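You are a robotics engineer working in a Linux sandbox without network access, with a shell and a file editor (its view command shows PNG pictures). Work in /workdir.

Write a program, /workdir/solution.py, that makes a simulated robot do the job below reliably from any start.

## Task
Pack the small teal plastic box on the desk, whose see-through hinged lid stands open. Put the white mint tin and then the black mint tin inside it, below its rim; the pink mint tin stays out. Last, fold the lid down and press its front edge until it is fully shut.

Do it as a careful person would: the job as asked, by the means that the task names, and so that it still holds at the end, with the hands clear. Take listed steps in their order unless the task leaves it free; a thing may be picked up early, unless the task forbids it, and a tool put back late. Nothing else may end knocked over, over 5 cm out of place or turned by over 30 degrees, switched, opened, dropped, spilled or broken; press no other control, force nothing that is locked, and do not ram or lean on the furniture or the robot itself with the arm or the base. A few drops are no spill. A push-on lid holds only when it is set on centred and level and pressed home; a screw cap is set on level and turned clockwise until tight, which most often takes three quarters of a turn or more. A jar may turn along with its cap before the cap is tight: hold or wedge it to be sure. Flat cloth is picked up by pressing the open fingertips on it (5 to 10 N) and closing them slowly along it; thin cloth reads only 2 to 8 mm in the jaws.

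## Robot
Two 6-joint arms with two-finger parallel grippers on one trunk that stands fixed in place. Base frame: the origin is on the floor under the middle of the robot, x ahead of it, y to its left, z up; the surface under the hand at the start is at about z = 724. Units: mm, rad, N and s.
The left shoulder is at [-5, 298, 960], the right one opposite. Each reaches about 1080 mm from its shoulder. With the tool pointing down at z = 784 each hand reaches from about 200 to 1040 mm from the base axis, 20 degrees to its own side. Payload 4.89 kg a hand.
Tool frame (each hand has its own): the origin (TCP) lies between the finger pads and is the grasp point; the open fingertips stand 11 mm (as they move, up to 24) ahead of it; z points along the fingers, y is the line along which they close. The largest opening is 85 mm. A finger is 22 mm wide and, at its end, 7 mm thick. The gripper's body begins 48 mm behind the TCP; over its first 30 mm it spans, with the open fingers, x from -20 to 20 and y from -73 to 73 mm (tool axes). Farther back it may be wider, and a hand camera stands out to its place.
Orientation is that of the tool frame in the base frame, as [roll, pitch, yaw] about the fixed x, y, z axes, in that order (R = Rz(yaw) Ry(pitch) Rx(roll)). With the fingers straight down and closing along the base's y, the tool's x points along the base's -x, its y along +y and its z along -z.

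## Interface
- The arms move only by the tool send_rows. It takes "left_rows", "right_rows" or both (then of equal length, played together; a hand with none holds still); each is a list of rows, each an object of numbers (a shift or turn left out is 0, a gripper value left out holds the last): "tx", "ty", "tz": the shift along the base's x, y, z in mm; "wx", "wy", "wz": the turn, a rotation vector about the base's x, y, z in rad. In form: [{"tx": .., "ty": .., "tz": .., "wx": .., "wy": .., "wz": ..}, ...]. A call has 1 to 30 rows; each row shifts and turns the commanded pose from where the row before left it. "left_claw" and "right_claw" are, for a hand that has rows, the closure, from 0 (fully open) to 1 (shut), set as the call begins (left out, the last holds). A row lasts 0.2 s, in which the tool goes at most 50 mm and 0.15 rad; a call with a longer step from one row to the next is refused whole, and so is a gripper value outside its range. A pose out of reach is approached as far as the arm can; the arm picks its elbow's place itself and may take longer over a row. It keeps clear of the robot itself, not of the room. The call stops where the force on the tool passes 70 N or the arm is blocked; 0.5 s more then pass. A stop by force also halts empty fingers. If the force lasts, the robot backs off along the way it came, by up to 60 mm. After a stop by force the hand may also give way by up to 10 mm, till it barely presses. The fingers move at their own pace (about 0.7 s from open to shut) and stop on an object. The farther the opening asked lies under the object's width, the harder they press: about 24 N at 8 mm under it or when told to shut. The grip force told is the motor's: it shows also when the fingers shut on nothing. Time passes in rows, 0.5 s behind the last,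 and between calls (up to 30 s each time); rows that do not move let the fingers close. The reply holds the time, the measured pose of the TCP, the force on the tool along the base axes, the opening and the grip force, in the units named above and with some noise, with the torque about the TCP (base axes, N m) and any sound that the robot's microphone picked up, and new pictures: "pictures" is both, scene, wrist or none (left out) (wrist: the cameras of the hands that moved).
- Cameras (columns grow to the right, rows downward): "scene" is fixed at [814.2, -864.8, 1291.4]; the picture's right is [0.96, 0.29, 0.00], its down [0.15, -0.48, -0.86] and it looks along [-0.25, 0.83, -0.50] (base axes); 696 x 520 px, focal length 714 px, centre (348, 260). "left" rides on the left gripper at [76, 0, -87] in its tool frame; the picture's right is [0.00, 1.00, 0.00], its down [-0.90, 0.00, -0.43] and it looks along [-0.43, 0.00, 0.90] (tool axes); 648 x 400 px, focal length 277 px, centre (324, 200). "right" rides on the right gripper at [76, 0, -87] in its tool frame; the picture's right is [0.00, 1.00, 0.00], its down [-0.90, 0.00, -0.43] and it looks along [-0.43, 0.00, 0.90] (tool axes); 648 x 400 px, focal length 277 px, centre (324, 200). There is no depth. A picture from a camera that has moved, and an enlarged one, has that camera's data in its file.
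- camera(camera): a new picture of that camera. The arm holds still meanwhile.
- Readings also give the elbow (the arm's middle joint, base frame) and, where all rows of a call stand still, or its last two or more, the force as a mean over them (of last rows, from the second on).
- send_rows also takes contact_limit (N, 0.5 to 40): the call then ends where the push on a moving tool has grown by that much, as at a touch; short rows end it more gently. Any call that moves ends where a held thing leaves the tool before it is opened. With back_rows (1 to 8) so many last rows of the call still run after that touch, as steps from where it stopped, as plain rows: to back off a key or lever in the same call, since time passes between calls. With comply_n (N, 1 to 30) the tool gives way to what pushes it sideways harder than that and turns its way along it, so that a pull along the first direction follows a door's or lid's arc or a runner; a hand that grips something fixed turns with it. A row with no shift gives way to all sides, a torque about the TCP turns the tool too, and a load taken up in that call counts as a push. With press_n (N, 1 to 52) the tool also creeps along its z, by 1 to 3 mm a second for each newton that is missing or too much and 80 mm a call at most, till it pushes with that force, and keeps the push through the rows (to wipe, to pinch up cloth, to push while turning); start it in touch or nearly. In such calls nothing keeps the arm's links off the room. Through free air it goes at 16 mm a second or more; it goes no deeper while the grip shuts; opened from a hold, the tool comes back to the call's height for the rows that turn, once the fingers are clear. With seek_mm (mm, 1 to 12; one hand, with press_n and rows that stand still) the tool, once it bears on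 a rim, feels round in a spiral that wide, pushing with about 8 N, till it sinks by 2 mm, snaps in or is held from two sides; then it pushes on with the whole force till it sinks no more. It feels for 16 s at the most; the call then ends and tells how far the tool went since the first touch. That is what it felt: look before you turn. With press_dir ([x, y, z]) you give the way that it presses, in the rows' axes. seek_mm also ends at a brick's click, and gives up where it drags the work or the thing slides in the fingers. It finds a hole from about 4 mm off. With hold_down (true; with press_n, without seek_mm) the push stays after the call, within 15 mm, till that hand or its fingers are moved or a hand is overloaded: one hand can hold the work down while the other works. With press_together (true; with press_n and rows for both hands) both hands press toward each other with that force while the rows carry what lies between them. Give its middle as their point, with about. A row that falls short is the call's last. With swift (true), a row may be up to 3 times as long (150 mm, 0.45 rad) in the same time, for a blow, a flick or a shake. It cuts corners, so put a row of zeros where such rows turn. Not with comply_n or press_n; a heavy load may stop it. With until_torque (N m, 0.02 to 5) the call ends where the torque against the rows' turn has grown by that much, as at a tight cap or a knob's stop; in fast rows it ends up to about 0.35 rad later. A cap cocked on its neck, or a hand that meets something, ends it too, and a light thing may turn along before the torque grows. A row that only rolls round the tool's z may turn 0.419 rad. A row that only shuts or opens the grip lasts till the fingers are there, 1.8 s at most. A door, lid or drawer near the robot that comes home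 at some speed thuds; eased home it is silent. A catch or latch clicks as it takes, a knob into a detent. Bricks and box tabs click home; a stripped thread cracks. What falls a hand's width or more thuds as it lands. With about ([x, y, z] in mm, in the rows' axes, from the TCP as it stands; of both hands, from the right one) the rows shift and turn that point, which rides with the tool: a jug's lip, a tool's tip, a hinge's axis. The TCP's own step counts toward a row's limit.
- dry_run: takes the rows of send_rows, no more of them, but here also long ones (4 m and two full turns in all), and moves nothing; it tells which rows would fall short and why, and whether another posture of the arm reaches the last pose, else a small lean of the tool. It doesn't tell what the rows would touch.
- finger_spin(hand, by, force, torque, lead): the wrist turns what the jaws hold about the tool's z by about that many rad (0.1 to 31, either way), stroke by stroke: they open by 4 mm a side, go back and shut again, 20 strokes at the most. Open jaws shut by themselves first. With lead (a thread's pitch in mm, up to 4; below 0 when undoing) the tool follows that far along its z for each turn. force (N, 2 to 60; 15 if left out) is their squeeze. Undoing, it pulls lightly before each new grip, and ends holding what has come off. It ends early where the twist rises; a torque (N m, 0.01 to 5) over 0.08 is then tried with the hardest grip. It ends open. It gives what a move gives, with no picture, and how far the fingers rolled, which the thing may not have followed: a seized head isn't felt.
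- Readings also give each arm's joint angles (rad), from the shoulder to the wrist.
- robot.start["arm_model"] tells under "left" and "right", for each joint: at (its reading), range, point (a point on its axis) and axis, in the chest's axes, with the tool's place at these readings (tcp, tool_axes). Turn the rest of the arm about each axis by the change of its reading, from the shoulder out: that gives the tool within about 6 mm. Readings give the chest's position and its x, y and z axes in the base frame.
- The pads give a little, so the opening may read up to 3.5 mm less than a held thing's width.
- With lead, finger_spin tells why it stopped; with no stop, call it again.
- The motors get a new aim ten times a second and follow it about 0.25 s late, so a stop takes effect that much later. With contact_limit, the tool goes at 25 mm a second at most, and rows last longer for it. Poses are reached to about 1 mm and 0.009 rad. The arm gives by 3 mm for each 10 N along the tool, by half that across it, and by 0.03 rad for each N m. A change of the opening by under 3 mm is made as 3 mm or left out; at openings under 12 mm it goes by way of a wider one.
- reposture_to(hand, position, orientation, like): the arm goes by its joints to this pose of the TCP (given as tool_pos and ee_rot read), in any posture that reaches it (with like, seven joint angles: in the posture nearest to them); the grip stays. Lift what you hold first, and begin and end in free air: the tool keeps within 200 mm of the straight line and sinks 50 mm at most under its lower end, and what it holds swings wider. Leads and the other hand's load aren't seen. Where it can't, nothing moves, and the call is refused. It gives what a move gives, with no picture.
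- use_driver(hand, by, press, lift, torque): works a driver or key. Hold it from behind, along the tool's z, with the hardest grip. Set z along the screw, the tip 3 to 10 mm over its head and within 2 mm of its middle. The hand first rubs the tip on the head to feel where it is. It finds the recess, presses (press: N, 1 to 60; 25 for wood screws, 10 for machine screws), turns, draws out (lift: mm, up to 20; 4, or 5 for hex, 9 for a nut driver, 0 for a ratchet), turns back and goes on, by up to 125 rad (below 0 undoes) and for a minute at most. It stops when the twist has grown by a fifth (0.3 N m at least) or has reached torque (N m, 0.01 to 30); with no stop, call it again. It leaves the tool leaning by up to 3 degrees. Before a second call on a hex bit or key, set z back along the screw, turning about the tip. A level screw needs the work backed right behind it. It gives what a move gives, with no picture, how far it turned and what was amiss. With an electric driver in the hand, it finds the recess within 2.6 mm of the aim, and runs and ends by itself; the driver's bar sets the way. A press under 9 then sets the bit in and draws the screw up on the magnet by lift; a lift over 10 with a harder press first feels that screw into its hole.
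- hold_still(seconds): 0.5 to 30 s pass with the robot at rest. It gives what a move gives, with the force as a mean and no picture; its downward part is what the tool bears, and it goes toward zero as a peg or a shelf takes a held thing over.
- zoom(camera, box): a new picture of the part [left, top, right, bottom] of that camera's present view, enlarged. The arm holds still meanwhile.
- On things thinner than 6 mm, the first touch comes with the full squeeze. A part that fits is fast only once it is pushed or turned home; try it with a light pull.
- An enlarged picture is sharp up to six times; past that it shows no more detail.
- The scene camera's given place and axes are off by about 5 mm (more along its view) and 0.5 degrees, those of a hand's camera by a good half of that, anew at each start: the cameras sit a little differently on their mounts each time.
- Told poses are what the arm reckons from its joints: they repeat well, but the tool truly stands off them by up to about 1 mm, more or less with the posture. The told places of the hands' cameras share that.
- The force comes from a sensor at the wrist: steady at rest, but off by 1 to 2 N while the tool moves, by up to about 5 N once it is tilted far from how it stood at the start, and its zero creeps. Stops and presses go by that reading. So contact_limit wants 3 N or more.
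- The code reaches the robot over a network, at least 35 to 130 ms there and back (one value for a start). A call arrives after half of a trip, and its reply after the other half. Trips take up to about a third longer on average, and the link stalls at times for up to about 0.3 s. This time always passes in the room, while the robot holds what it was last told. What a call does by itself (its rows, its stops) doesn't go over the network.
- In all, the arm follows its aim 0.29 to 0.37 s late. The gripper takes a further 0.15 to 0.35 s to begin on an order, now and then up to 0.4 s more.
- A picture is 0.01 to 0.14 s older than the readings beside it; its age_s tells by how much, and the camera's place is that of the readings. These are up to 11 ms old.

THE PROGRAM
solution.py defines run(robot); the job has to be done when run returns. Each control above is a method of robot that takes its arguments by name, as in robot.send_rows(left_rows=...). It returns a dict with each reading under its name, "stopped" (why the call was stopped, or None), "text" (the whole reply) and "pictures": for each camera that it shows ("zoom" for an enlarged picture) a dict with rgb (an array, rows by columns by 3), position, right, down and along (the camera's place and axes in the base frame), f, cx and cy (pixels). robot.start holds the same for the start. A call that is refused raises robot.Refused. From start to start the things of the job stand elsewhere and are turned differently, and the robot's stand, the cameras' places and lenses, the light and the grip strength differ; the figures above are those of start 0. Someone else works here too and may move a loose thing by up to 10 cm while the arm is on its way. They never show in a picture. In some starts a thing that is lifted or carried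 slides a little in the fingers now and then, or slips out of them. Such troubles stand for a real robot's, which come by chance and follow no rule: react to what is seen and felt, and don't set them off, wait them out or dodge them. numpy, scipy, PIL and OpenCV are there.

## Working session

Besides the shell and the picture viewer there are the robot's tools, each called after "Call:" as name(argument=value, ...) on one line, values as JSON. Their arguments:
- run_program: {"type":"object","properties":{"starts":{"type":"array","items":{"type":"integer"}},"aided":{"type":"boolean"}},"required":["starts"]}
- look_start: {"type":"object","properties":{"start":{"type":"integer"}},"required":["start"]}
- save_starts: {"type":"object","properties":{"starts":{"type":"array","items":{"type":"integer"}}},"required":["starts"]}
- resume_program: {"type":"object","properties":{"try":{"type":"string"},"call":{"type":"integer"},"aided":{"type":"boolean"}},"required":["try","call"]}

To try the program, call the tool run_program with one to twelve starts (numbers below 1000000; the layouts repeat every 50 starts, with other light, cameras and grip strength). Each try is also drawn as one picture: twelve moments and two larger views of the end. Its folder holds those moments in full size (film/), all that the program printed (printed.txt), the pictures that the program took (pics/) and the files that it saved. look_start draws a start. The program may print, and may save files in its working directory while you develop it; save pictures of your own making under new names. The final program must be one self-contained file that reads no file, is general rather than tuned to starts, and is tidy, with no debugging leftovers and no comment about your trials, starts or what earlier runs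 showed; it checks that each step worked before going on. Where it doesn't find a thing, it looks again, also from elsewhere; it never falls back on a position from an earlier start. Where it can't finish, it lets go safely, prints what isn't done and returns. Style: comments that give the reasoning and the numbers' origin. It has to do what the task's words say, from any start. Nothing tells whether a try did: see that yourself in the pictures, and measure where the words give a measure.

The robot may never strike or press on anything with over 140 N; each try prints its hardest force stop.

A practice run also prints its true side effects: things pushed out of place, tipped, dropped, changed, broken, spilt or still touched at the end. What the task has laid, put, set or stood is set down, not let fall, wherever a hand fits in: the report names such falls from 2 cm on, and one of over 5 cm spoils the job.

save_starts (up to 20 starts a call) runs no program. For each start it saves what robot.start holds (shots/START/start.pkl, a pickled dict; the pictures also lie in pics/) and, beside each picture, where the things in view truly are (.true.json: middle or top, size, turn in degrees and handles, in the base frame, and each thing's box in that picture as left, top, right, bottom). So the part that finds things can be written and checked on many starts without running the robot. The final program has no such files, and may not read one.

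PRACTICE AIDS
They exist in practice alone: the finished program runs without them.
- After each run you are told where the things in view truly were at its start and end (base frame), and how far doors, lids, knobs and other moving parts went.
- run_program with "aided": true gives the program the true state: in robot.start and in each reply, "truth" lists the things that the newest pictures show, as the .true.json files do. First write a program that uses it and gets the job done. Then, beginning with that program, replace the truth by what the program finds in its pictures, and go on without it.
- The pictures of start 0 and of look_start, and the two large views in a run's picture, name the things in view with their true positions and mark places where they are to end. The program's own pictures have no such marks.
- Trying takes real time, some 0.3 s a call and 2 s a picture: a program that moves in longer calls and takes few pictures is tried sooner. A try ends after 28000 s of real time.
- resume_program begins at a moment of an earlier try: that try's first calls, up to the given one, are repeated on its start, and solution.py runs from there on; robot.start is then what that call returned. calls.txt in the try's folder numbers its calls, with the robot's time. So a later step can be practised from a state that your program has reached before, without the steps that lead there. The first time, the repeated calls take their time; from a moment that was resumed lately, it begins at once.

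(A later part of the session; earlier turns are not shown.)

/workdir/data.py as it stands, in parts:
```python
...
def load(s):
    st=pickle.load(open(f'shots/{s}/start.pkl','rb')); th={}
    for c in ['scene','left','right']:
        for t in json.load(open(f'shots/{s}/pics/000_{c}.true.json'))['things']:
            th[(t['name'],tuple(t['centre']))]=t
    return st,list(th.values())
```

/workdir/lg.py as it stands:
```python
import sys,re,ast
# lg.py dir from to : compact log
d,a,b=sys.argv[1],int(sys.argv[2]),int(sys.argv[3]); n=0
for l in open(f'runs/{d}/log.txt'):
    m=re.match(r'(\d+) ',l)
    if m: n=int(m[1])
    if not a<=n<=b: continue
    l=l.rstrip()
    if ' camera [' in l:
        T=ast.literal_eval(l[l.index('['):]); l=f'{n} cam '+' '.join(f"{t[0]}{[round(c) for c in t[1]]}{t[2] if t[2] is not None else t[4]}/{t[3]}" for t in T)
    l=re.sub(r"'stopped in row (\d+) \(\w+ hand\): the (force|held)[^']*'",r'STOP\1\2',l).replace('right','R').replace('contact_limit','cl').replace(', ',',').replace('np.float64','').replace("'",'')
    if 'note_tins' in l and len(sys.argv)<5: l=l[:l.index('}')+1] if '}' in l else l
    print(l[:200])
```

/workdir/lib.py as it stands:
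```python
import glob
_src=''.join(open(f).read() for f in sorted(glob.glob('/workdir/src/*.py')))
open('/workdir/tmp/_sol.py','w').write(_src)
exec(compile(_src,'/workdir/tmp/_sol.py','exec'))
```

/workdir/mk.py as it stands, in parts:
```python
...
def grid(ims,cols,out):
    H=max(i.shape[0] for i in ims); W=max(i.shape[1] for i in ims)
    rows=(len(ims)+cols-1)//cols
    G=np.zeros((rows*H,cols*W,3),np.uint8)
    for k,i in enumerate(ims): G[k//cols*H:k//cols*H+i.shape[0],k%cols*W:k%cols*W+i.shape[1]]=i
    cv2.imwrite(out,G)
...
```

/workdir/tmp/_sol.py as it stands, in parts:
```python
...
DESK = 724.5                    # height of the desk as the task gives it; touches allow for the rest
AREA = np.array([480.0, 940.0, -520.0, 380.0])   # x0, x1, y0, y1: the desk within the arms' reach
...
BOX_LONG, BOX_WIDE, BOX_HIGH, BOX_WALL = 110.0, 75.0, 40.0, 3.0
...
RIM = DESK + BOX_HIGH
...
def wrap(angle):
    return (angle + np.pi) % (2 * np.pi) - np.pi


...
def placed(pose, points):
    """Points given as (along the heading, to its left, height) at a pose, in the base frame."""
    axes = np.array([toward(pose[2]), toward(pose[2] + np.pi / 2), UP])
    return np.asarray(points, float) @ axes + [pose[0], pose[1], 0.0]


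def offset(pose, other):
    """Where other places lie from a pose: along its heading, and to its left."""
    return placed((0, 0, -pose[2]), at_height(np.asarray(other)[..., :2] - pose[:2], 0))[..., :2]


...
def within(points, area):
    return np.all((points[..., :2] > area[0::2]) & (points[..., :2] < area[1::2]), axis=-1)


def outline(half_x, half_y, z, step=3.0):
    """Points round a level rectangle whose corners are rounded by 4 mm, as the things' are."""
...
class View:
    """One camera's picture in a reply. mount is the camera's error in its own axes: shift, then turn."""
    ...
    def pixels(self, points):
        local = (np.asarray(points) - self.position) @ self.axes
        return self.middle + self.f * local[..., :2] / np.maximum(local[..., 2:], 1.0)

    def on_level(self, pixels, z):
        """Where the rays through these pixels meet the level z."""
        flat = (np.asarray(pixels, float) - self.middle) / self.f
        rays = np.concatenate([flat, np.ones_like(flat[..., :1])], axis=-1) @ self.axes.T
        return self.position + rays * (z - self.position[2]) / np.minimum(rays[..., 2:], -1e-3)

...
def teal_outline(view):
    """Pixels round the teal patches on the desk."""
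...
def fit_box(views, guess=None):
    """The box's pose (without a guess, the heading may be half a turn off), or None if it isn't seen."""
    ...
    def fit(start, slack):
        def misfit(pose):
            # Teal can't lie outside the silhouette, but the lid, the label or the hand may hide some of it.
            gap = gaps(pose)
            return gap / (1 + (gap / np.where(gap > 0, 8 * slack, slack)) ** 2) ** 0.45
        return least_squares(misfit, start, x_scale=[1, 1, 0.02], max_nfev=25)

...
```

Call:
run_program(starts=[31,33,39,17,8,37,53,12], aided=true)

```text
start 31: the program ran to its end; ended at 686 s after 298 calls; force stops 0; side effects: none; picture: runs/011_start31/film.png
truly, at the start (base frame, mm): mint tin middle [644.0, 80.0, 732.0], turned 70.0 degrees; buttons box middle [791.0, -180.0, 745.0], turned 93.0 degrees; mint tin middle [694.0, -201.0, 732.0], turned 75.0 degrees; buttons box lid middle [746.0, -183.0, 808.0], turned to 100.0 degrees (shut 0.0, open 110.0); cup lid middle [660.0, 270.0, 894.0], turned 180.0 degrees; takeaway cup middle [660.0, 270.0, 805.0], turned 180.0 degrees; bottle cap middle [760.0, -450.0, 876.0], turned 180.0 degrees; drinking bottle middle [760.0, -450.0, 806.0], turned 180.0 degrees; small card box middle [770.0, 300.0, 767.0], turned -150.0 degrees; mint tin middle [820.0, 50.0, 732.0], turned -160.0 degrees; desk lamp head middle [950.0, 285.0, 1045.0], turned to 48.0 degrees (shut 0.0, open 60.0); portable speaker volume dial middle [890.0, -519.0, 796.0], turned to 0.0 degrees (shut 0.0, open 180.0)
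truly, at the end (base frame, mm): mint tin middle [793.0, -180.0, 736.0], turned -179.0 degrees; buttons box middle [791.0, -180.0, 745.0], turned 93.0 degrees; mint tin middle [719.0, -137.0, 732.0], turned 17.0 degrees; buttons box lid middle [746.0, -182.0, 808.0], turned to 100.0 degrees (shut 0.0, open 110.0); bottle cap middle [760.0, -450.0, 876.0], turned 180.0 degrees; computer mouse middle [930.0, -250.0, 746.0], turned -160.0 degrees; mouse mat middle [940.0, -280.0, 726.0], turned -176.0 degrees; drinking bottle middle [760.0, -450.0, 806.0], turned 180.0 degrees; laptop lid middle [986.0, 10.0, 859.0], turned to -0.0 degrees (shut 0.0, open 115.0); laptop middle [987.0, 10.0, 848.0], turned -90.0 degrees; laptop stand middle [979.0, 10.0, 789.0], turned -90.0 degrees; mint tin middle [820.0, 50.0, 732.0], turned -160.0 degrees; cup lid middle [660.0, 270.0, 894.0], turned 180.0 degrees; takeaway cup middle [660.0, 270.0, 805.0], turned 180.0 degrees; portable speaker middle [930.0, -515.0, 754.0], turned -175.0 degrees
truly, parts that move: buttons box lid turns from 0 (shut) to 110 (open) degrees: 100 at the start, 100 to 100 on the way, 100 at the end; desk lamp head turns from 0 (shut) to 60 (open) degrees: 48 at the start, 48 to 48 on the way, 48 at the end; portable speaker volume dial turns from 0 (shut) to 180 (open) degrees: 0 at the start, 0 to 0 on the way, 0 at the end; portable speaker power button slides from 0 (shut) to 2 (open) mm: -0 at the start, -0 to -0 on the way, -0 at the end; hair clip jaw turns from 0 (shut) to 30 (open) degrees: -0 at the start, -0 to -0 on the way, -0 at the end; laptop lid turns from 0 (shut) to 115 (open) degrees: -0 at the start, -0 to -0 on the way, -0 at the end; desk lamp power button slides from 0 (shut)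 to 2 (open) mm: -0 at the start, -0 to -0 on the way, -0 at the end
Trying again: stopped in row 5 (right hand): the held thing left the tool; the commanded pose is now the measured one
Trying again: the box isn't seen where it stood
Trying again: stopped in row 14 (right hand): the held thing left the tool; the commanded pose is now the measured one
Trying again: no hand can get at the black tin
Trying again: no hand can get at the black tin
Trying again: no hand can get at the black tin
Trying again: no hand can get at the black tin
Trying again: no hand can get at the black tin
Trying again: no hand can get at the black tin
Trying again: no hand can get at the black tin
Trying again: no hand can get at the black tin
Trying again: no hand can get at the black tin
Trying again: no hand can get at the black tin
Trying again: no hand can get at the black tin
Trying again: no hand can get at the black tin
Not done: the black tin could not be put into the box. In the box: white. The lid isn't shut.

start 33: the program ran to its end; ended at 125 s after 58 calls; force stops 0; side effects: none; picture: runs/011_start33/film.png
truly, at the start (base frame, mm): mint tin middle [627.0, 127.0, 732.0], turned 87.0 degrees; buttons box middle [718.0, -257.0, 745.0], turned 34.0 degrees; mint tin middle [691.0, -42.0, 732.0], turned 115.0 degrees; buttons box lid middle [693.0, -220.0, 808.0], turned to 100.0 degrees (shut 0.0, open 110.0); bottle cap middle [760.0, -450.0, 876.0], turned 180.0 degrees; cup lid middle [660.0, 270.0, 894.0], turned 180.0 degrees; drinking bottle middle [760.0, -450.0, 806.0], turned 180.0 degrees; takeaway cup middle [660.0, 270.0, 805.0], turned 180.0 degrees; portable speaker volume dial middle [890.0, -519.0, 796.0], turned to 0.0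 degrees (shut 0.0, open 180.0); small card box middle [770.0, 300.0, 767.0], turned -150.0 degrees; mint tin middle [820.0, 50.0, 732.0], turned -160.0 degrees; hair clip jaw middle [750.0, -630.0, 732.0], turned to -0.0 degrees (shut 0.0, open 30.0); hair clip middle [750.0, -630.0, 728.0], turned 180.0 degrees; desk lamp head middle [950.0, 285.0, 1045.0], turned to 48.0 degrees (shut 0.0, open 60.0); portable speaker middle [930.0, -515.0, 754.0], turned -175.0 degrees
truly, at the end (base frame, mm): mint tin middle [719.0, -259.0, 736.0], turned 124.0 degrees; buttons box middle [718.0, -257.0, 745.0], turned 34.0 degrees; mint tin middle [720.0, -260.0, 750.0], turned 124.0 degrees; buttons box lid middle [720.0, -261.0, 767.0], turned to -0.0 degrees (shut 0.0, open 110.0); bottle cap middle [760.0, -450.0, 876.0], turned 180.0 degrees; drinking bottle middle [760.0, -450.0, 806.0], turned 180.0 degrees; computer mouse middle [930.0, -250.0, 746.0], turned -160.0 degrees; mouse mat middle [940.0, -280.0, 726.0], turned -176.0 degrees; portable speaker volume dial middle [890.0, -519.0, 796.0], turned to 0.0 degrees (shut 0.0, open 180.0); cup lid middle [660.0, 270.0, 894.0], turned 180.0 degrees; portable speaker middle [930.0, -515.0, 754.0], turned -175.0 degrees; portable speaker power button middle [990.0, -510.0, 786.0], slid to -0.0 (shut 0.0, open 2.0); takeaway cup middle [660.0, 270.0, 805.0], turned 180.0 degrees; laptop lid middle [986.0, 10.0, 859.0], turned to -0.0 degrees (shut 0.0, open 115.0); laptop middle [987.0, 10.0, 848.0], turned -90.0 degrees; laptop stand middle [979.0, 10.0, 789.0], turned -90.0 degrees
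truly, parts that move: buttons box lid turns from 0 (shut) to 110 (open) degrees: 100 at the start, -0 to 100 on the way, -0 at the end; portable speaker volume dial turns from 0 (shut) to 180 (open) degrees: 0 at the start, 0 to 0 on the way, 0 at the end; hair clip jaw turns from 0 (shut) to 30 (open) degrees: -0 at the start, -0 to -0 on the way, -0 at the end; desk lamp head turns from 0 (shut) to 60 (open) degrees: 48 at the start, 48 to 48 on the way, 48 at the end; portable speaker power button slides from 0 (shut) to 2 (open) mm: -0 at the start, -0 to -0 on the way, -0 at the end; laptop lid turns from 0 (shut) to 115 (open) degrees: -0 at the start, -0 to -0 on the way, -0 at the end; desk lamp power button slides from 0 (shut) to 2 (open) mm: -0 at the start, -0 to -0 on the way, -0 at the end
Done: both tins are in the box and its lid is shut.

start 39: the program ran to its end; ended at 812 s after 428 calls; force stops 0; side effects: none; picture: runs/011_start39/film.png
truly, at the start (base frame, mm): mint tin middle [828.0, -43.0, 732.0], turned -96.0 degrees; buttons box middle [736.0, -336.0, 745.0], turned -150.0 degrees; mint tin middle [840.0, -141.0, 732.0], turned -29.0 degrees; buttons box lid middle [759.0, -375.0, 808.0], turned to 100.0 degrees (shut 0.0, open 110.0); cup lid middle [710.0, 270.0, 894.0], turned 180.0 degrees; takeaway cup middle [710.0, 270.0, 805.0], turned 180.0 degrees; bottle cap middle [810.0, -450.0, 876.0], turned 180.0 degrees; drinking bottle middle [810.0, -450.0, 806.0], turned 180.0 degrees; small card box middle [820.0, 300.0, 767.0], turned -150.0 degrees; mint tin middle [870.0, 50.0, 732.0], turned -160.0 degrees
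truly, at the end (base frame, mm): mint tin middle [734.0, -334.0, 736.0], turned -59.0 degrees; buttons box middle [736.0, -336.0, 745.0], turned -150.0 degrees; mint tin middle [840.0, -141.0, 732.0], turned -29.0 degrees; buttons box lid middle [758.0, -375.0, 808.0], turned to 100.0 degrees (shut 0.0, open 110.0); bottle cap middle [810.0, -450.0, 876.0], turned 180.0 degrees; drinking bottle middle [810.0, -450.0, 806.0], turned 180.0 degrees; portable speaker volume dial middle [940.0, -518.0, 796.0], turned to 0.0 degrees (shut 0.0, open 180.0); portable speaker middle [980.0, -515.0, 754.0], turned -175.0 degrees; portable speaker power button middle [1040.0, -510.0, 786.0], slid to -0.0 (shut 0.0, open 2.0); computer mouse middle [980.0, -250.0, 746.0], turned -160.0 degrees; mouse mat middle [990.0, -280.0, 726.0], turned -176.0 degrees; cup lid middle [710.0, 270.0, 894.0], turned 180.0 degrees; lens rinse bottle middle [1140.0, -430.0, 807.0], turned -100.0 degrees; cotton pad box middle [1150.0, -550.0, 772.0], turned -100.0 degrees; takeaway cup middle [710.0, 270.0, 805.0], turned 180.0 degrees
truly, parts that move: buttons box lid turns from 0 (shut) to 110 (open) degrees: 100 at the start, 100 to 100 on the way, 100 at the end; portable speaker volume dial turns from 0 (shut) to 180 (open) degrees: 0 at the start, 0 to 0 on the way, 0 at the end; portable speaker power button slides from 0 (shut) to 2 (open) mm: -0 at the start, -0 to -0 on the way, -0 at the end; hair clip jaw turns from 0 (shut) to 30 (open) degrees: -0 at the start, -0 to -0 on the way, -0 at the end; laptop lid turns from 0 (shut) to 115 (open) degrees: -0 at the start, -0 to -0 on the way, -0 at the end; desk lamp power button slides from 0 (shut) to 2 (open) mm: -0 at the start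, -0 to -0 on the way, -0 at the end
Trying again: the box isn't seen where it stood
Trying again: the box isn't seen where it stood
Trying again: the box isn't seen where it stood
Trying again: the box isn't seen where it stood
Trying again: the box isn't seen where it stood
Not done: the black tin could not be put into the box. In the box: white. The lid isn't shut.

start 17: the program ran to its end; ended at 185 s after 92 calls; force stops 0; side effects: none; picture: runs/011_start17/film.png
truly, at the start (base frame, mm): mint tin middle [623.0, 74.0, 732.0], turned 98.0 degrees; buttons box middle [716.0, -268.0, 745.0], turned 17.0 degrees; mint tin middle [706.0, -42.0, 732.0], turned 99.0 degrees; buttons box lid middle [703.0, -225.0, 808.0], turned to 100.0 degrees (shut 0.0, open 110.0); cup lid middle [660.0, 270.0, 894.0], turned 180.0 degrees; bottle cap middle [760.0, -450.0, 876.0], turned 180.0 degrees; takeaway cup middle [660.0, 270.0, 805.0], turned 180.0 degrees; drinking bottle middle [760.0, -450.0, 806.0], turned 180.0 degrees; mint tin middle [820.0, 50.0, 732.0], turned -160.0 degrees; hair clip jaw middle [751.0, -630.0, 732.0], turned to -0.0 degrees (shut 0.0, open 30.0); hair clip middle [750.0, -630.0, 728.0], turned 180.0 degrees
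truly, at the end (base frame, mm): mint tin middle [717.0, -271.0, 736.0], turned -74.0 degrees; buttons box middle [716.0, -268.0, 745.0], turned 17.0 degrees; mint tin middle [718.0, -270.0, 750.0], turned 106.0 degrees; buttons box lid middle [717.0, -272.0, 767.0], turned to -0.0 degrees (shut 0.0, open 110.0); bottle cap middle [760.0, -450.0, 876.0], turned 180.0 degrees; drinking bottle middle [760.0, -450.0, 806.0], turned 180.0 degrees; computer mouse middle [930.0, -250.0, 746.0], turned -160.0 degrees; mouse mat middle [940.0, -280.0, 726.0], turned -176.0 degrees; cup lid middle [660.0, 270.0, 894.0], turned 180.0 degrees; portable speaker middle [930.0, -515.0, 754.0], turned -175.0 degrees; takeaway cup middle [660.0, 270.0, 805.0], turned 180.0 degrees; laptop lid middle [986.0, 10.0, 859.0], turned to -0.0 degrees (shut 0.0, open 115.0); laptop middle [987.0, 10.0, 848.0], turned -90.0 degrees; mint tin middle [820.0, 50.0, 732.0], turned -160.0 degrees; laptop stand middle [979.0, 10.0, 789.0], turned -90.0 degrees
truly, parts that move: buttons box lid turns from 0 (shut) to 110 (open) degrees: 100 at the start, -0 to 100 on the way, -0 at the end; hair clip jaw turns from 0 (shut) to 30 (open) degrees: -0 at the start, -0 to -0 on the way, -0 at the end; portable speaker power button slides from 0 (shut) to 2 (open) mm: -0 at the start, -0 to -0 on the way, -0 at the end; laptop lid turns from 0 (shut) to 115 (open) degrees: -0 at the start, -0 to -0 on the way, -0 at the end; desk lamp power button slides from 0 (shut) to 2 (open) mm: -0 at the start, -0 to -0 on the way, -0 at the end
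Trying again: stopped in row 22 (right hand): the held thing left the tool; the commanded pose is now the measured one
Trying again: stopped in row 15 (right hand): the held thing left the tool; the commanded pose is now the measured one
Done: both tins are in the box and its lid is shut.

start 8: the program ran to its end; ended at 128 s after 66 calls; force stops 0; side effects: none; picture: runs/011_start8/film.png
truly, at the start (base frame, mm): mint tin middle [723.0, 136.0, 732.0], turned 18.0 degrees; buttons box middle [760.0, -160.0, 745.0], turned -42.0 degrees; mint tin middle [631.0, 11.0, 732.0], turned -126.0 degrees; buttons box lid middle [790.0, -127.0, 808.0], turned to 100.0 degrees (shut 0.0, open 110.0); cup lid middle [660.0, 270.0, 894.0], turned 180.0 degrees; bottle cap middle [760.0, -450.0, 876.0], turned 180.0 degrees; takeaway cup middle [660.0, 270.0, 805.0], turned 180.0 degrees; drinking bottle middle [760.0, -450.0, 806.0], turned 180.0 degrees; small card box middle [770.0, 300.0, 767.0], turned -150.0 degrees; portable speaker volume dial middle [890.0, -519.0, 796.0], turned to 0.0 degrees (shut 0.0, open 180.0); computer mouse middle [930.0, -250.0, 746.0], turned -160.0 degrees; mint tin middle [820.0, 50.0, 732.0], turned -160.0 degrees; mouse mat middle [940.0, -280.0, 726.0], turned -176.0 degrees
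truly, at the end (base frame, mm): mint tin middle [758.0, -163.0, 736.0], turned 48.0 degrees; buttons box middle [760.0, -160.0, 745.0], turned -42.0 degrees; mint tin middle [758.0, -162.0, 750.0], turned -133.0 degrees; buttons box lid middle [757.0, -163.0, 767.0], turned to -0.0 degrees (shut 0.0, open 110.0); bottle cap middle [760.0, -450.0, 876.0], turned 180.0 degrees; computer mouse middle [930.0, -250.0, 746.0], turned -160.0 degrees; mouse mat middle [940.0, -280.0, 726.0], turned -176.0 degrees; drinking bottle middle [760.0, -450.0, 806.0], turned 180.0 degrees; laptop lid middle [986.0, 10.0, 859.0], turned to -0.0 degrees (shut 0.0, open 115.0); laptop middle [987.0, 10.0, 848.0], turned -90.0 degrees; mint tin middle [820.0, 50.0, 732.0], turned -160.0 degrees; laptop stand middle [979.0, 10.0, 789.0], turned -90.0 degrees; cup lid middle [660.0, 270.0, 894.0], turned 180.0 degrees; takeaway cup middle [660.0, 270.0, 805.0], turned 180.0 degrees; portable speaker volume dial middle [890.0, -519.0, 796.0], turned to 0.0 degrees (shut 0.0, open 180.0); portable speaker middle [930.0, -515.0, 754.0], turned -175.0 degrees
truly, parts that move: buttons box lid turns from 0 (shut) to 110 (open) degrees: 100 at the start, -0 to 100 on the way, -0 at the end; portable speaker volume dial turns from 0 (shut) to 180 (open) degrees: 0 at the start, 0 to 0 on the way, 0 at the end; hair clip jaw turns from 0 (shut) to 30 (open) degrees: -0 at the start, -0 to -0 on the way, -0 at the end; laptop lid turns from 0 (shut) to 115 (open) degrees: -0 at the start, -0 to -0 on the way, -0 at the end; portable speaker power button slides from 0 (shut) to 2 (open) mm: -0 at the start, -0 to -0 on the way, -0 at the end; desk lamp power button slides from 0 (shut) to 2 (open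) mm: -0 at the start, -0 to -0 on the way, -0 at the end; pedestal lock turns from 0 (shut) to 90 (open) degrees: 90 at the start, 90 to 90 on the way, 90 at the end
Trying again: the black tin is no longer where it lay
Done: both tins are in the box and its lid is shut.

start 37: the program ran to its end; ended at 807 s after 383 calls; force stops 0; side effects: none; picture: runs/011_start37/film.png
truly, at the start (base frame, mm): mint tin middle [702.0, 127.0, 732.0], turned -107.0 degrees; buttons box middle [718.0, -330.0, 745.0], turned 140.0 degrees; mint tin middle [724.0, 6.0, 732.0], turned 86.0 degrees; buttons box lid middle [689.0, -364.0, 808.0], turned to 100.0 degrees (shut 0.0, open 110.0); bottle cap middle [760.0, -450.0, 876.0], turned 180.0 degrees; cup lid middle [660.0, 270.0, 894.0], turned 180.0 degrees; drinking bottle middle [760.0, -450.0, 806.0], turned 180.0 degrees; takeaway cup middle [660.0, 270.0, 805.0], turned 180.0 degrees; portable speaker volume dial middle [890.0, -518.0, 796.0], turned to 0.0 degrees (shut 0.0, open 180.0); mint tin middle [820.0, 50.0, 732.0], turned -160.0 degrees
truly, at the end (base frame, mm): mint tin middle [769.0, -244.0, 732.0], turned -135.0 degrees; buttons box middle [694.0, -291.0, 745.0], turned 142.0 degrees; mint tin middle [724.0, 6.0, 732.0], turned 86.0 degrees; buttons box lid middle [667.0, -327.0, 808.0], turned to 100.0 degrees (shut 0.0, open 110.0); bottle cap middle [760.0, -450.0, 876.0], turned 180.0 degrees; drinking bottle middle [760.0, -450.0, 806.0], turned 180.0 degrees; computer mouse middle [930.0, -250.0, 746.0], turned -160.0 degrees; mouse mat middle [940.0, -280.0, 726.0], turned -176.0 degrees; portable speaker volume dial middle [890.0, -518.0, 796.0], turned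 to 0.0 degrees (shut 0.0, open 180.0); cup lid middle [660.0, 270.0, 894.0], turned 180.0 degrees; laptop lid middle [986.0, 10.0, 859.0], turned to -0.0 degrees (shut 0.0, open 115.0); laptop middle [987.0, 10.0, 848.0], turned -90.0 degrees; laptop stand middle [979.0, 10.0, 789.0], turned -90.0 degrees; mint tin middle [820.0, 50.0, 732.0], turned -160.0 degrees; portable speaker middle [930.0, -515.0, 754.0], turned -175.0 degrees; portable speaker power button middle [990.0, -510.0, 786.0], slid to -0.0 (shut 0.0, open 2.0)
truly, parts that move: buttons box lid turns from 0 (shut) to 110 (open) degrees: 100 at the start, 100 to 100 on the way, 100 at the end; portable speaker volume dial turns from 0 (shut) to 180 (open) degrees: 0 at the start, 0 to 0 on the way, 0 at the end; portable speaker power button slides from 0 (shut) to 2 (open) mm: -0 at the start, -0 to -0 on the way, -0 at the end; laptop lid turns from 0 (shut) to 115 (open) degrees: -0 at the start, -0 to -0 on the way, -0 at the end; hair clip jaw turns from 0 (shut) to 30 (open) degrees: -0 at the start, -0 to -0 on the way, -0 at the end
Trying again: the box isn't seen where it stood
Trying again: the box isn't seen where it stood
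Trying again: the box isn't seen where it stood
Trying again: the box isn't seen where it stood
Trying again: the box isn't seen where it stood
Trying again: the box isn't seen where it stood
Trying again: the box isn't seen where it stood
Trying again: the box isn't seen where it stood
Trying again: the box isn't seen where it stood
Trying again: the box isn't seen where it stood
Trying again: the box isn't seen where it stood
Trying again: the box isn't seen where it stood
Not done: the white tin could not be put into the box. In the box: no tin. The lid isn't shut.

start 53: the program ran to its end; ended at 231 s after 119 calls; force stops 0; side effects: none; picture: runs/011_start53/film.png
truly, at the start (base frame, mm): mint tin middle [704.0, 134.0, 732.0], turned -103.0 degrees; buttons box middle [701.0, -268.0, 745.0], turned -96.0 degrees; mint tin middle [789.0, -202.0, 732.0], turned 176.0 degrees; buttons box lid middle [746.0, -273.0, 808.0], turned to 100.0 degrees (shut 0.0, open 110.0); cup lid middle [710.0, 270.0, 894.0], turned 180.0 degrees; takeaway cup middle [710.0, 270.0, 805.0], turned 180.0 degrees; bottle cap middle [810.0, -450.0, 876.0], turned 180.0 degrees; drinking bottle middle [810.0, -450.0, 806.0], turned 180.0 degrees; small card box middle [820.0, 300.0, 767.0], turned -150.0 degrees
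truly, at the end (base frame, mm): mint tin middle [698.0, -270.0, 736.0], turned 175.0 degrees; buttons box middle [701.0, -269.0, 745.0], turned -96.0 degrees; mint tin middle [699.0, -268.0, 750.0], turned 174.0 degrees; buttons box lid middle [697.0, -268.0, 767.0], turned to -0.0 degrees (shut 0.0, open 110.0); bottle cap middle [810.0, -450.0, 876.0], turned 180.0 degrees; drinking bottle middle [810.0, -450.0, 806.0], turned 180.0 degrees; computer mouse middle [980.0, -250.0, 746.0], turned -160.0 degrees; cup lid middle [710.0, 270.0, 894.0], turned 180.0 degrees; mouse mat middle [990.0, -280.0, 726.0], turned -176.0 degrees; portable speaker volume dial middle [940.0, -518.0, 796.0], turned to 0.0 degrees (shut 0.0, open 180.0); takeaway cup middle [710.0, 270.0, 805.0], turned 180.0 degrees; mint tin middle [870.0, 50.0, 732.0], turned -160.0 degrees; portable speaker middle [980.0, -515.0, 754.0], turned -175.0 degrees; hair clip jaw middle [801.0, -630.0, 732.0], turned to -0.0 degrees (shut 0.0, open 30.0); hair clip middle [800.0, -630.0, 728.0], turned 180.0 degrees
truly, parts that move: buttons box lid turns from 0 (shut) to 110 (open) degrees: 100 at the start, -0 to 100 on the way, -0 at the end; portable speaker volume dial turns from 0 (shut) to 180 (open) degrees: 0 at the start, 0 to 0 on the way, 0 at the end; hair clip jaw turns from 0 (shut) to 30 (open) degrees: -0 at the start, -0 to -0 on the way, -0 at the end; portable speaker power button slides from 0 (shut) to 2 (open) mm: -0 at the start, -0 to -0 on the way, -0 at the end; laptop lid turns from 0 (shut) to 115 (open) degrees: -0 at the start, -0 to -0 on the way, -0 at the end; desk lamp power button slides from 0 (shut) to 2 (open) mm: -0 at the start, -0 to -0 on the way, -0 at the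 end
Trying again: the black tin is no longer where it lay
Trying again: the box isn't seen where it stood
Done: both tins are in the box and its lid is shut.

start 12: the program ran to its end; ended at 238 s after 130 calls; force stops 0; side effects: none; picture: runs/011_start12/film.png
truly, at the start (base frame, mm): mint tin middle [693.0, 190.0, 732.0], turned 29.0 degrees; buttons box middle [732.0, -121.0, 745.0], turned -158.0 degrees; mint tin middle [804.0, -9.0, 732.0], turned 27.0 degrees; buttons box lid middle [749.0, -163.0, 808.0], turned to 100.0 degrees (shut 0.0, open 110.0); cup lid middle [710.0, 320.0, 894.0], turned 180.0 degrees; bottle cap middle [810.0, -400.0, 876.0], turned 180.0 degrees; takeaway cup middle [710.0, 320.0, 805.0], turned 180.0 degrees; drinking bottle middle [810.0, -400.0, 806.0], turned 180.0 degrees; small card box middle [820.0, 350.0, 767.0], turned -150.0 degrees
truly, at the end (base frame, mm): mint tin middle [705.0, -75.0, 751.0], turned -71.0 degrees; buttons box middle [732.0, -121.0, 745.0], turned -158.0 degrees; mint tin middle [804.0, -9.0, 732.0], turned 27.0 degrees; buttons box lid middle [749.0, -164.0, 808.0], turned to 101.4 degrees (shut 0.0, open 110.0); mint tin middle [870.0, 100.0, 732.0], turned -160.0 degrees; cup lid middle [710.0, 320.0, 894.0], turned 180.0 degrees; bottle cap middle [810.0, -400.0, 876.0], turned 180.0 degrees; laptop lid middle [1036.0, 60.0, 859.0], turned to -0.0 degrees (shut 0.0, open 115.0); laptop middle [1037.0, 60.0, 848.0], turned -90.0 degrees; computer mouse middle [980.0, -200.0, 746.0], turned -160.0 degrees; laptop stand middle [1029.0, 60.0, 789.0], turned -90.0 degrees; drinking bottle middle [810.0, -400.0, 806.0], turned 180.0 degrees; takeaway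 cup middle [710.0, 320.0, 805.0], turned 180.0 degrees; mouse mat middle [990.0, -230.0, 726.0], turned -176.0 degrees
truly, parts that move: buttons box lid turns from 0 (shut) to 110 (open) degrees: 100 at the start, 100 to 101.4 on the way, 101.4 at the end; hair clip jaw turns from 0 (shut) to 30 (open) degrees: -0 at the start, -0 to -0 on the way, -0 at the end; portable speaker volume dial turns from 0 (shut) to 180 (open) degrees: 0 at the start, 0 to 0 on the way, 0 at the end; portable speaker power button slides from 0 (shut) to 2 (open) mm: -0 at the start, -0 to -0 on the way, -0 at the end; laptop lid turns from 0 (shut) to 115 (open) degrees: -0 at the start, -0 to -0 on the way, -0 at the end; desk lamp power button slides from 0 (shut) to 2 (open) mm: -0 at the start, -0 to -0 on the way, -0 at the end
Trying again: the box isn't seen where it stood
Trying again: the box isn't seen where it stood
Trying again: the white tin is no longer where it lay
Trying again: the white tin lies elsewhere than thought
Trying again: the white tin lies elsewhere than thought
Trying again: the white tin lies elsewhere than thought
Trying again: the white tin lies elsewhere than thought
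Trying again: the white tin lies elsewhere than thought
Trying again: the white tin lies elsewhere than thought
Trying again: the white tin lies elsewhere than thought
Trying again: the white tin lies elsewhere than thought
Trying again: the white tin lies elsewhere than thought
Not done: the white tin could not be put into the box. In the box: no tin. The lid isn't shut.
```

```bash
cd /workdir; for s in 39 37 12 31 53; do echo "== $s"; grep -n "!! follow_box" runs/011_start$s/log.txt | head -3 | cut -c1-40; done; python3 lg.py 011_start37 17 34 | cut -c1-170; echo; python3 lg.py 011_start39 33 50 | cut -c1-170
```

```text
== 39
33:  !! follow_box the box isn't seen wh
74:  !! follow_box the box isn't seen wh
115:  !! follow_box the box isn't seen w
== 37
32:  !! follow_box the box isn't seen wh
69:  !! follow_box the box isn't seen wh
108:  !! follow_box the box isn't seen w
== 12
32:  !! follow_box the box isn't seen wh
71:  !! follow_box the box isn't seen wh
== 31
49:  !! follow_box the box isn't seen wh
== 53
101:  !! follow_box the box isn't seen w
17 cam tin[702,127,732]-107.0/0 box[718,-330,745]140.0/0 tin[724,6,732]86.0/0 lid[689,-364,808]100.0/None
  == survey (box,[717.5,-330.5,50.0],lid,[90,-136],((0.58),np.int64(234),(0.0)),{R: ([-1.2,-1.2,-3.0],[-0.12,-0.18,0.19]),left: ([0.2,-2.9,2.4],[0.36,-0.0,-0.01]),scene: 
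  == choose (white,(R,1.57,0.0,11.0,0.1))
18 R 26 {R_claw: 0.05} t 40.4 [700.5,127.9,824.9] [-3.14,0.106,1.267] F [0.2,0.0,0.5] w 81.2 0.1 j6 2.443
19 cam tin[702,127,732]-107.0/0 box[718,-330,745]140.0/0 tin[724,6,732]86.0/0 lid[689,-364,808]100.0/None tin[820,50,732]-160.0/0
  == note_tins ({white}
20 R 1 {} t 41.7 [701.1,127.1,804.4] [-3.14,0.106,1.269] F [-0.2,0.3,0.3] w 81.2 0.1 j6 2.442
21 R 19 {cl: 4.0} t 46.3 [701.4,127.1,737.8] [3.141,0.105,1.267] F [-0.7,0.0,1.5] w 81.2 0.5 j6 2.443 [STOP19force]
22 R 1 {} t 47.3 [701.3,126.9,742.9] [-3.14,0.105,1.269] F [-0.4,0.1,-0.3] w 81.2 0.1 j6 2.442
23 cam tin[702,127,732]-107.0/0 box[718,-330,745]140.0/0 tin[724,6,732]86.0/0 lid[689,-364,808]100.0/None tin[820,50,732]-160.0/0
  == note_tins ({white}
24 R 3 {R_claw: 0.32} t 49.6 [701.2,127.0,743.0] [-3.14,0.105,1.269] F [-0.3,-0.3,0.1] w 70.0 30.2 j6 2.442
25 R 28 {} t 56.3 [720.8,-327.4,793.4] [3.14,0.108,0.874] F [0.4,0.4,-0.4] w 70.0 29.6 j6 2.239
26 cam tin[721,-328,782]-130.0/0 box[718,-330,745]140.0/0 tin[724,6,732]86.0/0 lid[689,-364,808]100.0/None tin[820,50,732]-160.0/0
  !! follow_box the box isnt seen where it stood
27 R 29 {} t 59.1 [759.7,-201.6,768.6] [3.14,0.106,0.764] F [0.2,-0.5,-0.1] w 55.6 0.1 j6 2.519 [STOP9held]
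28 R 5 {} t 60.9 [760.0,-201.5,949.9] [-3.141,0.104,0.766] F [0.3,-0.2,-0.4] w 58.9 0.0 j6 2.519
29 R 3 {R_claw: 0.0} t 62.6 [759.8,-201.4,950.0] [-3.141,0.106,0.766] F [-0.2,-0.1,-0.4] w 85.1 0.1 j6 2.519
30 cam tin[765,-239,732]-137.0/0 box[718,-330,745]140.0/0 tin[724,6,732]86.0/0 lid[689,-364,808]100.0/None tin[820,50,732]-160.0/0
  == note_tins ({white}
31 left 1 {} t 64.0 [420.2,449.1,1050.0] [-3.141,0.0,-3.141] F [-0.1,0.9,0.1] w 85.1 0.0 j6 -0.461
32 R 7 {} t 66.3 [719.8,-330.0,949.6] [3.136,0.002,1.572] F [0.0,0.5,0.5] w 85.1 0.1 j6 1.501
33 cam tin[765,-239,732]-137.0/0 box[718,-330,745]140.0/0 tin[724,6,732]86.0/0 lid[689,-364,808]100.0/None
34 R 13 {} t 69.8 [679.7,-330.2,949.3] [3.14,0.002,-3.138] F [0.6,0.0,0.5] w 85.1 0.1 j6 -0.075

33 R 3 {R_claw: 0.0} t 67.0 [828.4,-44.1,949.7] [-3.14,0.1,-1.674] F [0.1,0.4,-0.3] w 85.2 0.1 j6 -1.194
34 cam tin[828,-43,732]-96.0/0 box[736,-336,745]-150.0/0 tin[840,-141,732]-29.0/0 lid[759,-375,808]100.0/None tin[870,50,732]-160.0/0
  == note_tins ({white,pink}
35 left 1 {} t 68.2 [419.6,449.1,1049.5] [3.142,0.0,-3.141] F [-0.4,-0.3,-0.2] w 85.2 0.1 j6 -0.463
36 R 24 {} t 73.7 [720.0,-329.6,949.4] [3.135,0.002,1.568] F [-0.1,0.3,-0.9] w 85.2 0.1 j6 1.508
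37 cam tin[828,-43,732]-96.0/0 box[736,-336,745]-150.0/0 tin[840,-141,732]-29.0/0 lid[759,-375,808]100.0/None
38 R 13 {} t 77.0 [680.6,-329.3,949.4] [-3.142,0.005,-3.138] F [0.0,0.2,-1.0] w 85.2 0.1 j6 -0.075
39 cam tin[828,-43,732]-96.0/0 box[736,-336,745]-150.0/0 tin[840,-141,732]-29.0/0 lid[759,-375,808]100.0/None
40 R 13 {} t 80.3 [720.9,-229.3,949.2] [3.14,0.002,-1.569] F [-0.6,-0.8,-0.8] w 85.2 0.0 j6 -1.489
41 cam tin[828,-43,732]-96.0/0 box[736,-336,745]-150.0/0 tin[840,-141,732]-29.0/0 lid[759,-375,808]100.0/None tin[870,50,732]-160.0/0
42 R 7 {} t 83.3 [720.5,39.4,950.1] [-3.136,-0.003,-1.573] F [-0.5,-0.2,-0.8] w 85.2 0.1 j6 -1.127
43 cam tin[828,-43,732]-96.0/0 box[736,-336,745]-150.0/0 tin[840,-141,732]-29.0/0 lid[759,-375,808]100.0/None tin[870,50,732]-160.0/0
44 R 13 {} t 86.6 [679.6,80.0,949.6] [3.141,-0.002,3.14] F [0.2,0.0,-0.4] w 85.2 0.1 j6 0.511
45 cam tin[828,-43,732]-96.0/0 box[736,-336,745]-150.0/0 tin[840,-141,732]-29.0/0 lid[759,-375,808]100.0/None tin[870,50,732]-160.0/0
46 R 13 {} t 90.8 [719.8,-19.2,949.8] [-3.14,0.0,1.574] F [0.2,0.9,-0.7] w 85.2 0.1 j6 1.939
47 cam tin[828,-43,732]-96.0/0 box[736,-336,745]-150.0/0 tin[840,-141,732]-29.0/0 lid[759,-375,808]100.0/None tin[870,50,732]-160.0/0
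  == note_tins ({white,pink}
48 R 6 {} t 93.4 [679.3,-236.8,950.2] [3.136,0.0,2.089] F [-0.4,0.5,-0.2] w 85.2 0.1 j6 1.129
49 cam tin[828,-43,732]-96.0/0 box[736,-336,745]-150.0/0 tin[840,-141,732]-29.0/0 lid[759,-375,808]100.0/None tin[870,50,732]-160.0/0
50 R 25 {} t 99.1 [791.8,-434.0,949.4] [-3.142,0.002,-1.056] F [-0.3,0.5,-0.7] w 85.2 0.0 j6 -2.29
```

```bash
cd /workdir && cat > t17.py <<'E'
from lib import *; import pickle,re,sys; from mk import grid
ims=[]
for s in (37,39,12,31,53):
    d=f'runs/011_start{s}'; R=pickle.load(open(d+'/rec.pkl','rb')); rec=dict(R['rec'])
    L=open(d+'/log.txt').read().split('\n'); k=[i for i,l in enumerate(L) if '!! follow_box' in l][0]
    n=int([l for l in L[:k] if re.match(r'\d+ camera',l)][-1].split()[0])
    v=View(rec[n],'right',R['mounts']['right']); th={t['name']:t for t in rec[n]['truth']}
    b,l=th['buttons box']['centre'],th['buttons box lid']['centre']; pose=np.array([*b[:2],np.arctan2(b[1]-l[1],b[0]-l[0])])
    r=fit_box([v],pose); print(s,n,pose,r,fit_box.info)
    im=v.rgb[:,:,::-1].astype(np.uint8).copy()
    for p in teal_outline(v).astype(int): im[p[1],p[0]]=(0,0,255)
    shell = np.concatenate([outline(BOX_WIDE / 2, BOX_LONG / 2, z, step=200) for z in (DESK, RIM)])
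    cv2.polylines(im,[cv2.convexHull(v.pixels(placed(pose,shell)).astype(np.int32))],True,(0,255,255),1)
    ims.append(im)
grid(ims,3,'tmp/a.png')
E
python3 t17.py
```

```text
37 26 [ 718.         -330.            0.86459723] None (np.float64(0.08), np.int64(20), np.float64(0.2))
39 27 [ 736.         -336.            2.10364021] None (np.float64(0.18), np.int64(42), np.float64(0.0))
12 26 [ 732.         -121.            1.95540104] None (np.float64(0.17), np.int64(39), np.float64(0.0))
31 39 [ 7.91000000e+02 -1.80000000e+02  6.65681638e-02] None (np.float64(0.18), np.int64(42), np.float64(0.0))
53 73 [ 701.         -269.            3.02844167] [ 701.5204277  -268.98007689    3.0424918 ] (np.float64(0.21), np.int64(50), np.float64(0.0))
```

View /workdir/tmp/a.png

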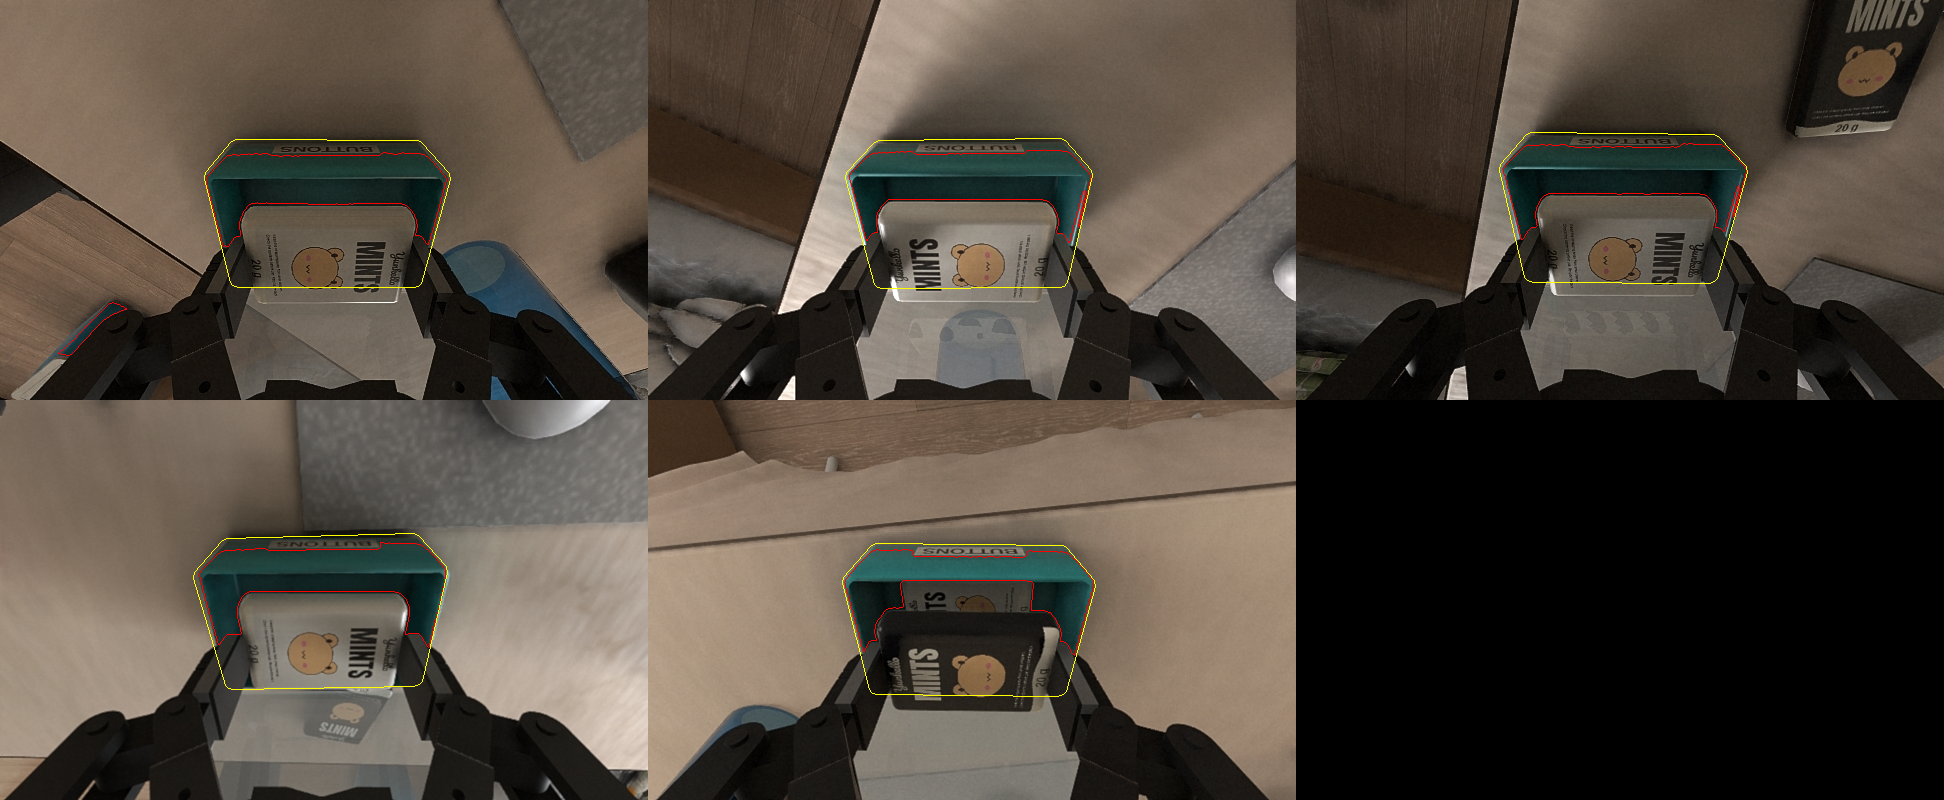

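```bash
cd /workdir && cat > t18.py <<'E'
import lib; from lib import *; import pickle,re,sys,glob,os
def collect():
    out=[]
    for d in sorted(glob.glob('runs/01[0-9]_start*')+glob.glob('runs/00[89]_start*')):
        R=pickle.load(open(d+'/rec.pkl','rb')); rec=dict(R['rec'])
        L=open(d+'/log.txt').read().split('\n'); got=0
        for i,l in enumerate(L):
            if 'follow_box' in l and (m:=re.match(r'(\d+) camera',L[i-1])) and rec[int(m[1])].get('truth') and got<6:
                n=int(m[1]); th={t['name']:t for t in rec[n]['truth']}
                if 'buttons box lid' not in th: continue
                b,l=th['buttons box'],th['buttons box lid']['centre']; h=np.arctan2(b['centre'][1]-l[1],b['centre'][0]-l[0])
                y=np.radians(b['yaw']+90); h=h+wrap(2*(y-h))/2
                out.append((d[5:],n,{'pictures':rec[n]['pictures']},R['mounts']['right'],np.array([*b['centre'][:2],h]))); got+=1
    return out
if not os.path.exists('tmp/boxes.pkl') or 'new' in sys.argv: pickle.dump(collect(),open('tmp/boxes.pkl','wb'))
DATA=pickle.load(open('tmp/boxes.pkl','rb'))
def test(fit,show=2.0):
    res={True:[],False:[]}
    for d,n,r,m,pose in DATA:
        v=View(r,'right',m); low=v.position[2]<1000
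        p=fit([v],pose+[1.5,-1.5,0.02])
        if p is None: print('  none',d,n,fit_box.info); continue
        e=[*offset(pose,p),np.degrees(wrap(p[2]-pose[2]))]; res[low].append(e+list(fit_box.info))
        if np.abs(e).max()>show: print('  ',d,n,np.round(e,1),[float(x) for x in fit_box.info])
    for k,v in res.items(): v=np.array(v); print('low' if k else 'high',len(v),'mean',v.mean(0).round(2),'sd',v[:,:3].std(0).round(2),'min',v[:,3:5].min(0),'max',v[:,5].max())
if __name__=='__main__':
    def green(view):
        r,g,b=cv2.split(cv2.GaussianBlur(view.rgb,(0,0),1.0)); e=(g-0.43*r-0.57*b)/((r+g+b)/3+10)
        return e-np.median(e)
    for lo in (0.06,0.09,0.12):
        def outl(view):
            e=green(view); teal=ndimage.binary_propagation(ndimage.binary_opening(e>0.2,iterations=3),mask=ndimage.binary_opening(e>lo))
            contours = cv2.findContours(teal.astype(np.uint8), cv2.RETR_EXTERNAL, cv2.CHAIN_APPROX_NONE)[0]
            patches = [c[:, 0] for c in contours if cv2.contourArea(c) > 300 and within(view.on_level(c[:, 0].mean(axis=0), RIM), AREA)]
            return np.concatenate(patches).astype(float) if patches else np.zeros((0, 2))
        lib.teal_outline=outl; print('== green',lo); test(fit_box,3.0)
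E
python3 t18.py 2>&1 | cut -c1-150 | tail -50
```

```text
== green 0.06
   009_start23 61 [-3.4  0.1 -0.9] [0.48, 65.0, 0.0]
   009_start23 90 [-3.4  0.  -0.6] [0.48, 66.0, 0.0]
  none 011_start31 104 (np.float64(0.2), np.int64(26), np.float64(0.05))
  none 011_start37 88 (np.float64(0.33), np.int64(94), np.float64(0.2))
low 51 mean [-0.18 -0.1  -0.1   0.42 92.22  0.  ] sd [1.06 0.44 0.4 ] min [ 0.3 52. ] max 0.01
high 40 mean [ 5.900e-01 -1.000e-02 -1.300e-01  3.900e-01  5.028e+01  0.000e+00] sd [0.65 0.61 0.32] min [ 0.21 27.  ] max 0.06
== green 0.09
   009_start23 61 [-4.2  0.  -0.8] [0.61, 82.0, 0.0]
   009_start23 71 [-3.3  0.3 -1.1] [0.63, 86.0, 0.0]
   009_start23 90 [-4.1  0.  -0.9] [0.6, 81.0, 0.0]
   009_start23 95 [-3.2  0.  -1. ] [0.6, 81.0, 0.0]
  none 011_start37 88 (np.float64(0.29), np.int64(79), np.float64(0.18))
low 51 mean [-0.75 -0.1  -0.14  0.41 85.94  0.  ] sd [1.1  0.42 0.47] min [ 0.29 66.  ] max 0.0
high 41 mean [  0.49   0.    -0.12   0.85 108.07   0.  ] sd [0.61 0.58 0.32] min [ 0.58 74.  ] max 0.0
== green 0.12
   009_start23 61 [-4.5  0.1 -0.8] [0.63, 84.0, 0.0]
   009_start23 71 [-3.5  0.2 -1. ] [0.64, 86.0, 0.0]
   009_start23 90 [-4.4 -0.1 -0.6] [0.62, 84.0, 0.0]
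   009_start23 95 [-3.7 -0.1 -0.6] [0.63, 84.0, 0.0]
  none 011_start12 26 (np.float64(0.18), np.int64(44), np.float64(0.0))
  none 011_start12 58 (np.float64(0.19), np.int64(44), np.float64(0.0))
  none 011_start37 88 (np.float64(0.18), np.int64(47), np.float64(0.18))
  none 011_start39 192 (np.float64(0.17), np.int64(42), np.float64(0.0))
low 48 mean [-1.12 -0.08 -0.24  0.39 78.29  0.  ] sd [1.08 0.42 0.57] min [ 0.22 51.  ] max 0.0
high 41 mean [ 3.7000e-01  3.0000e-02 -1.3000e-01  9.8000e-01  1.2317e+02  0.0000e+00] sd [0.62 0.57 0.31] min [  0.81 103.  ] max 0.0
```

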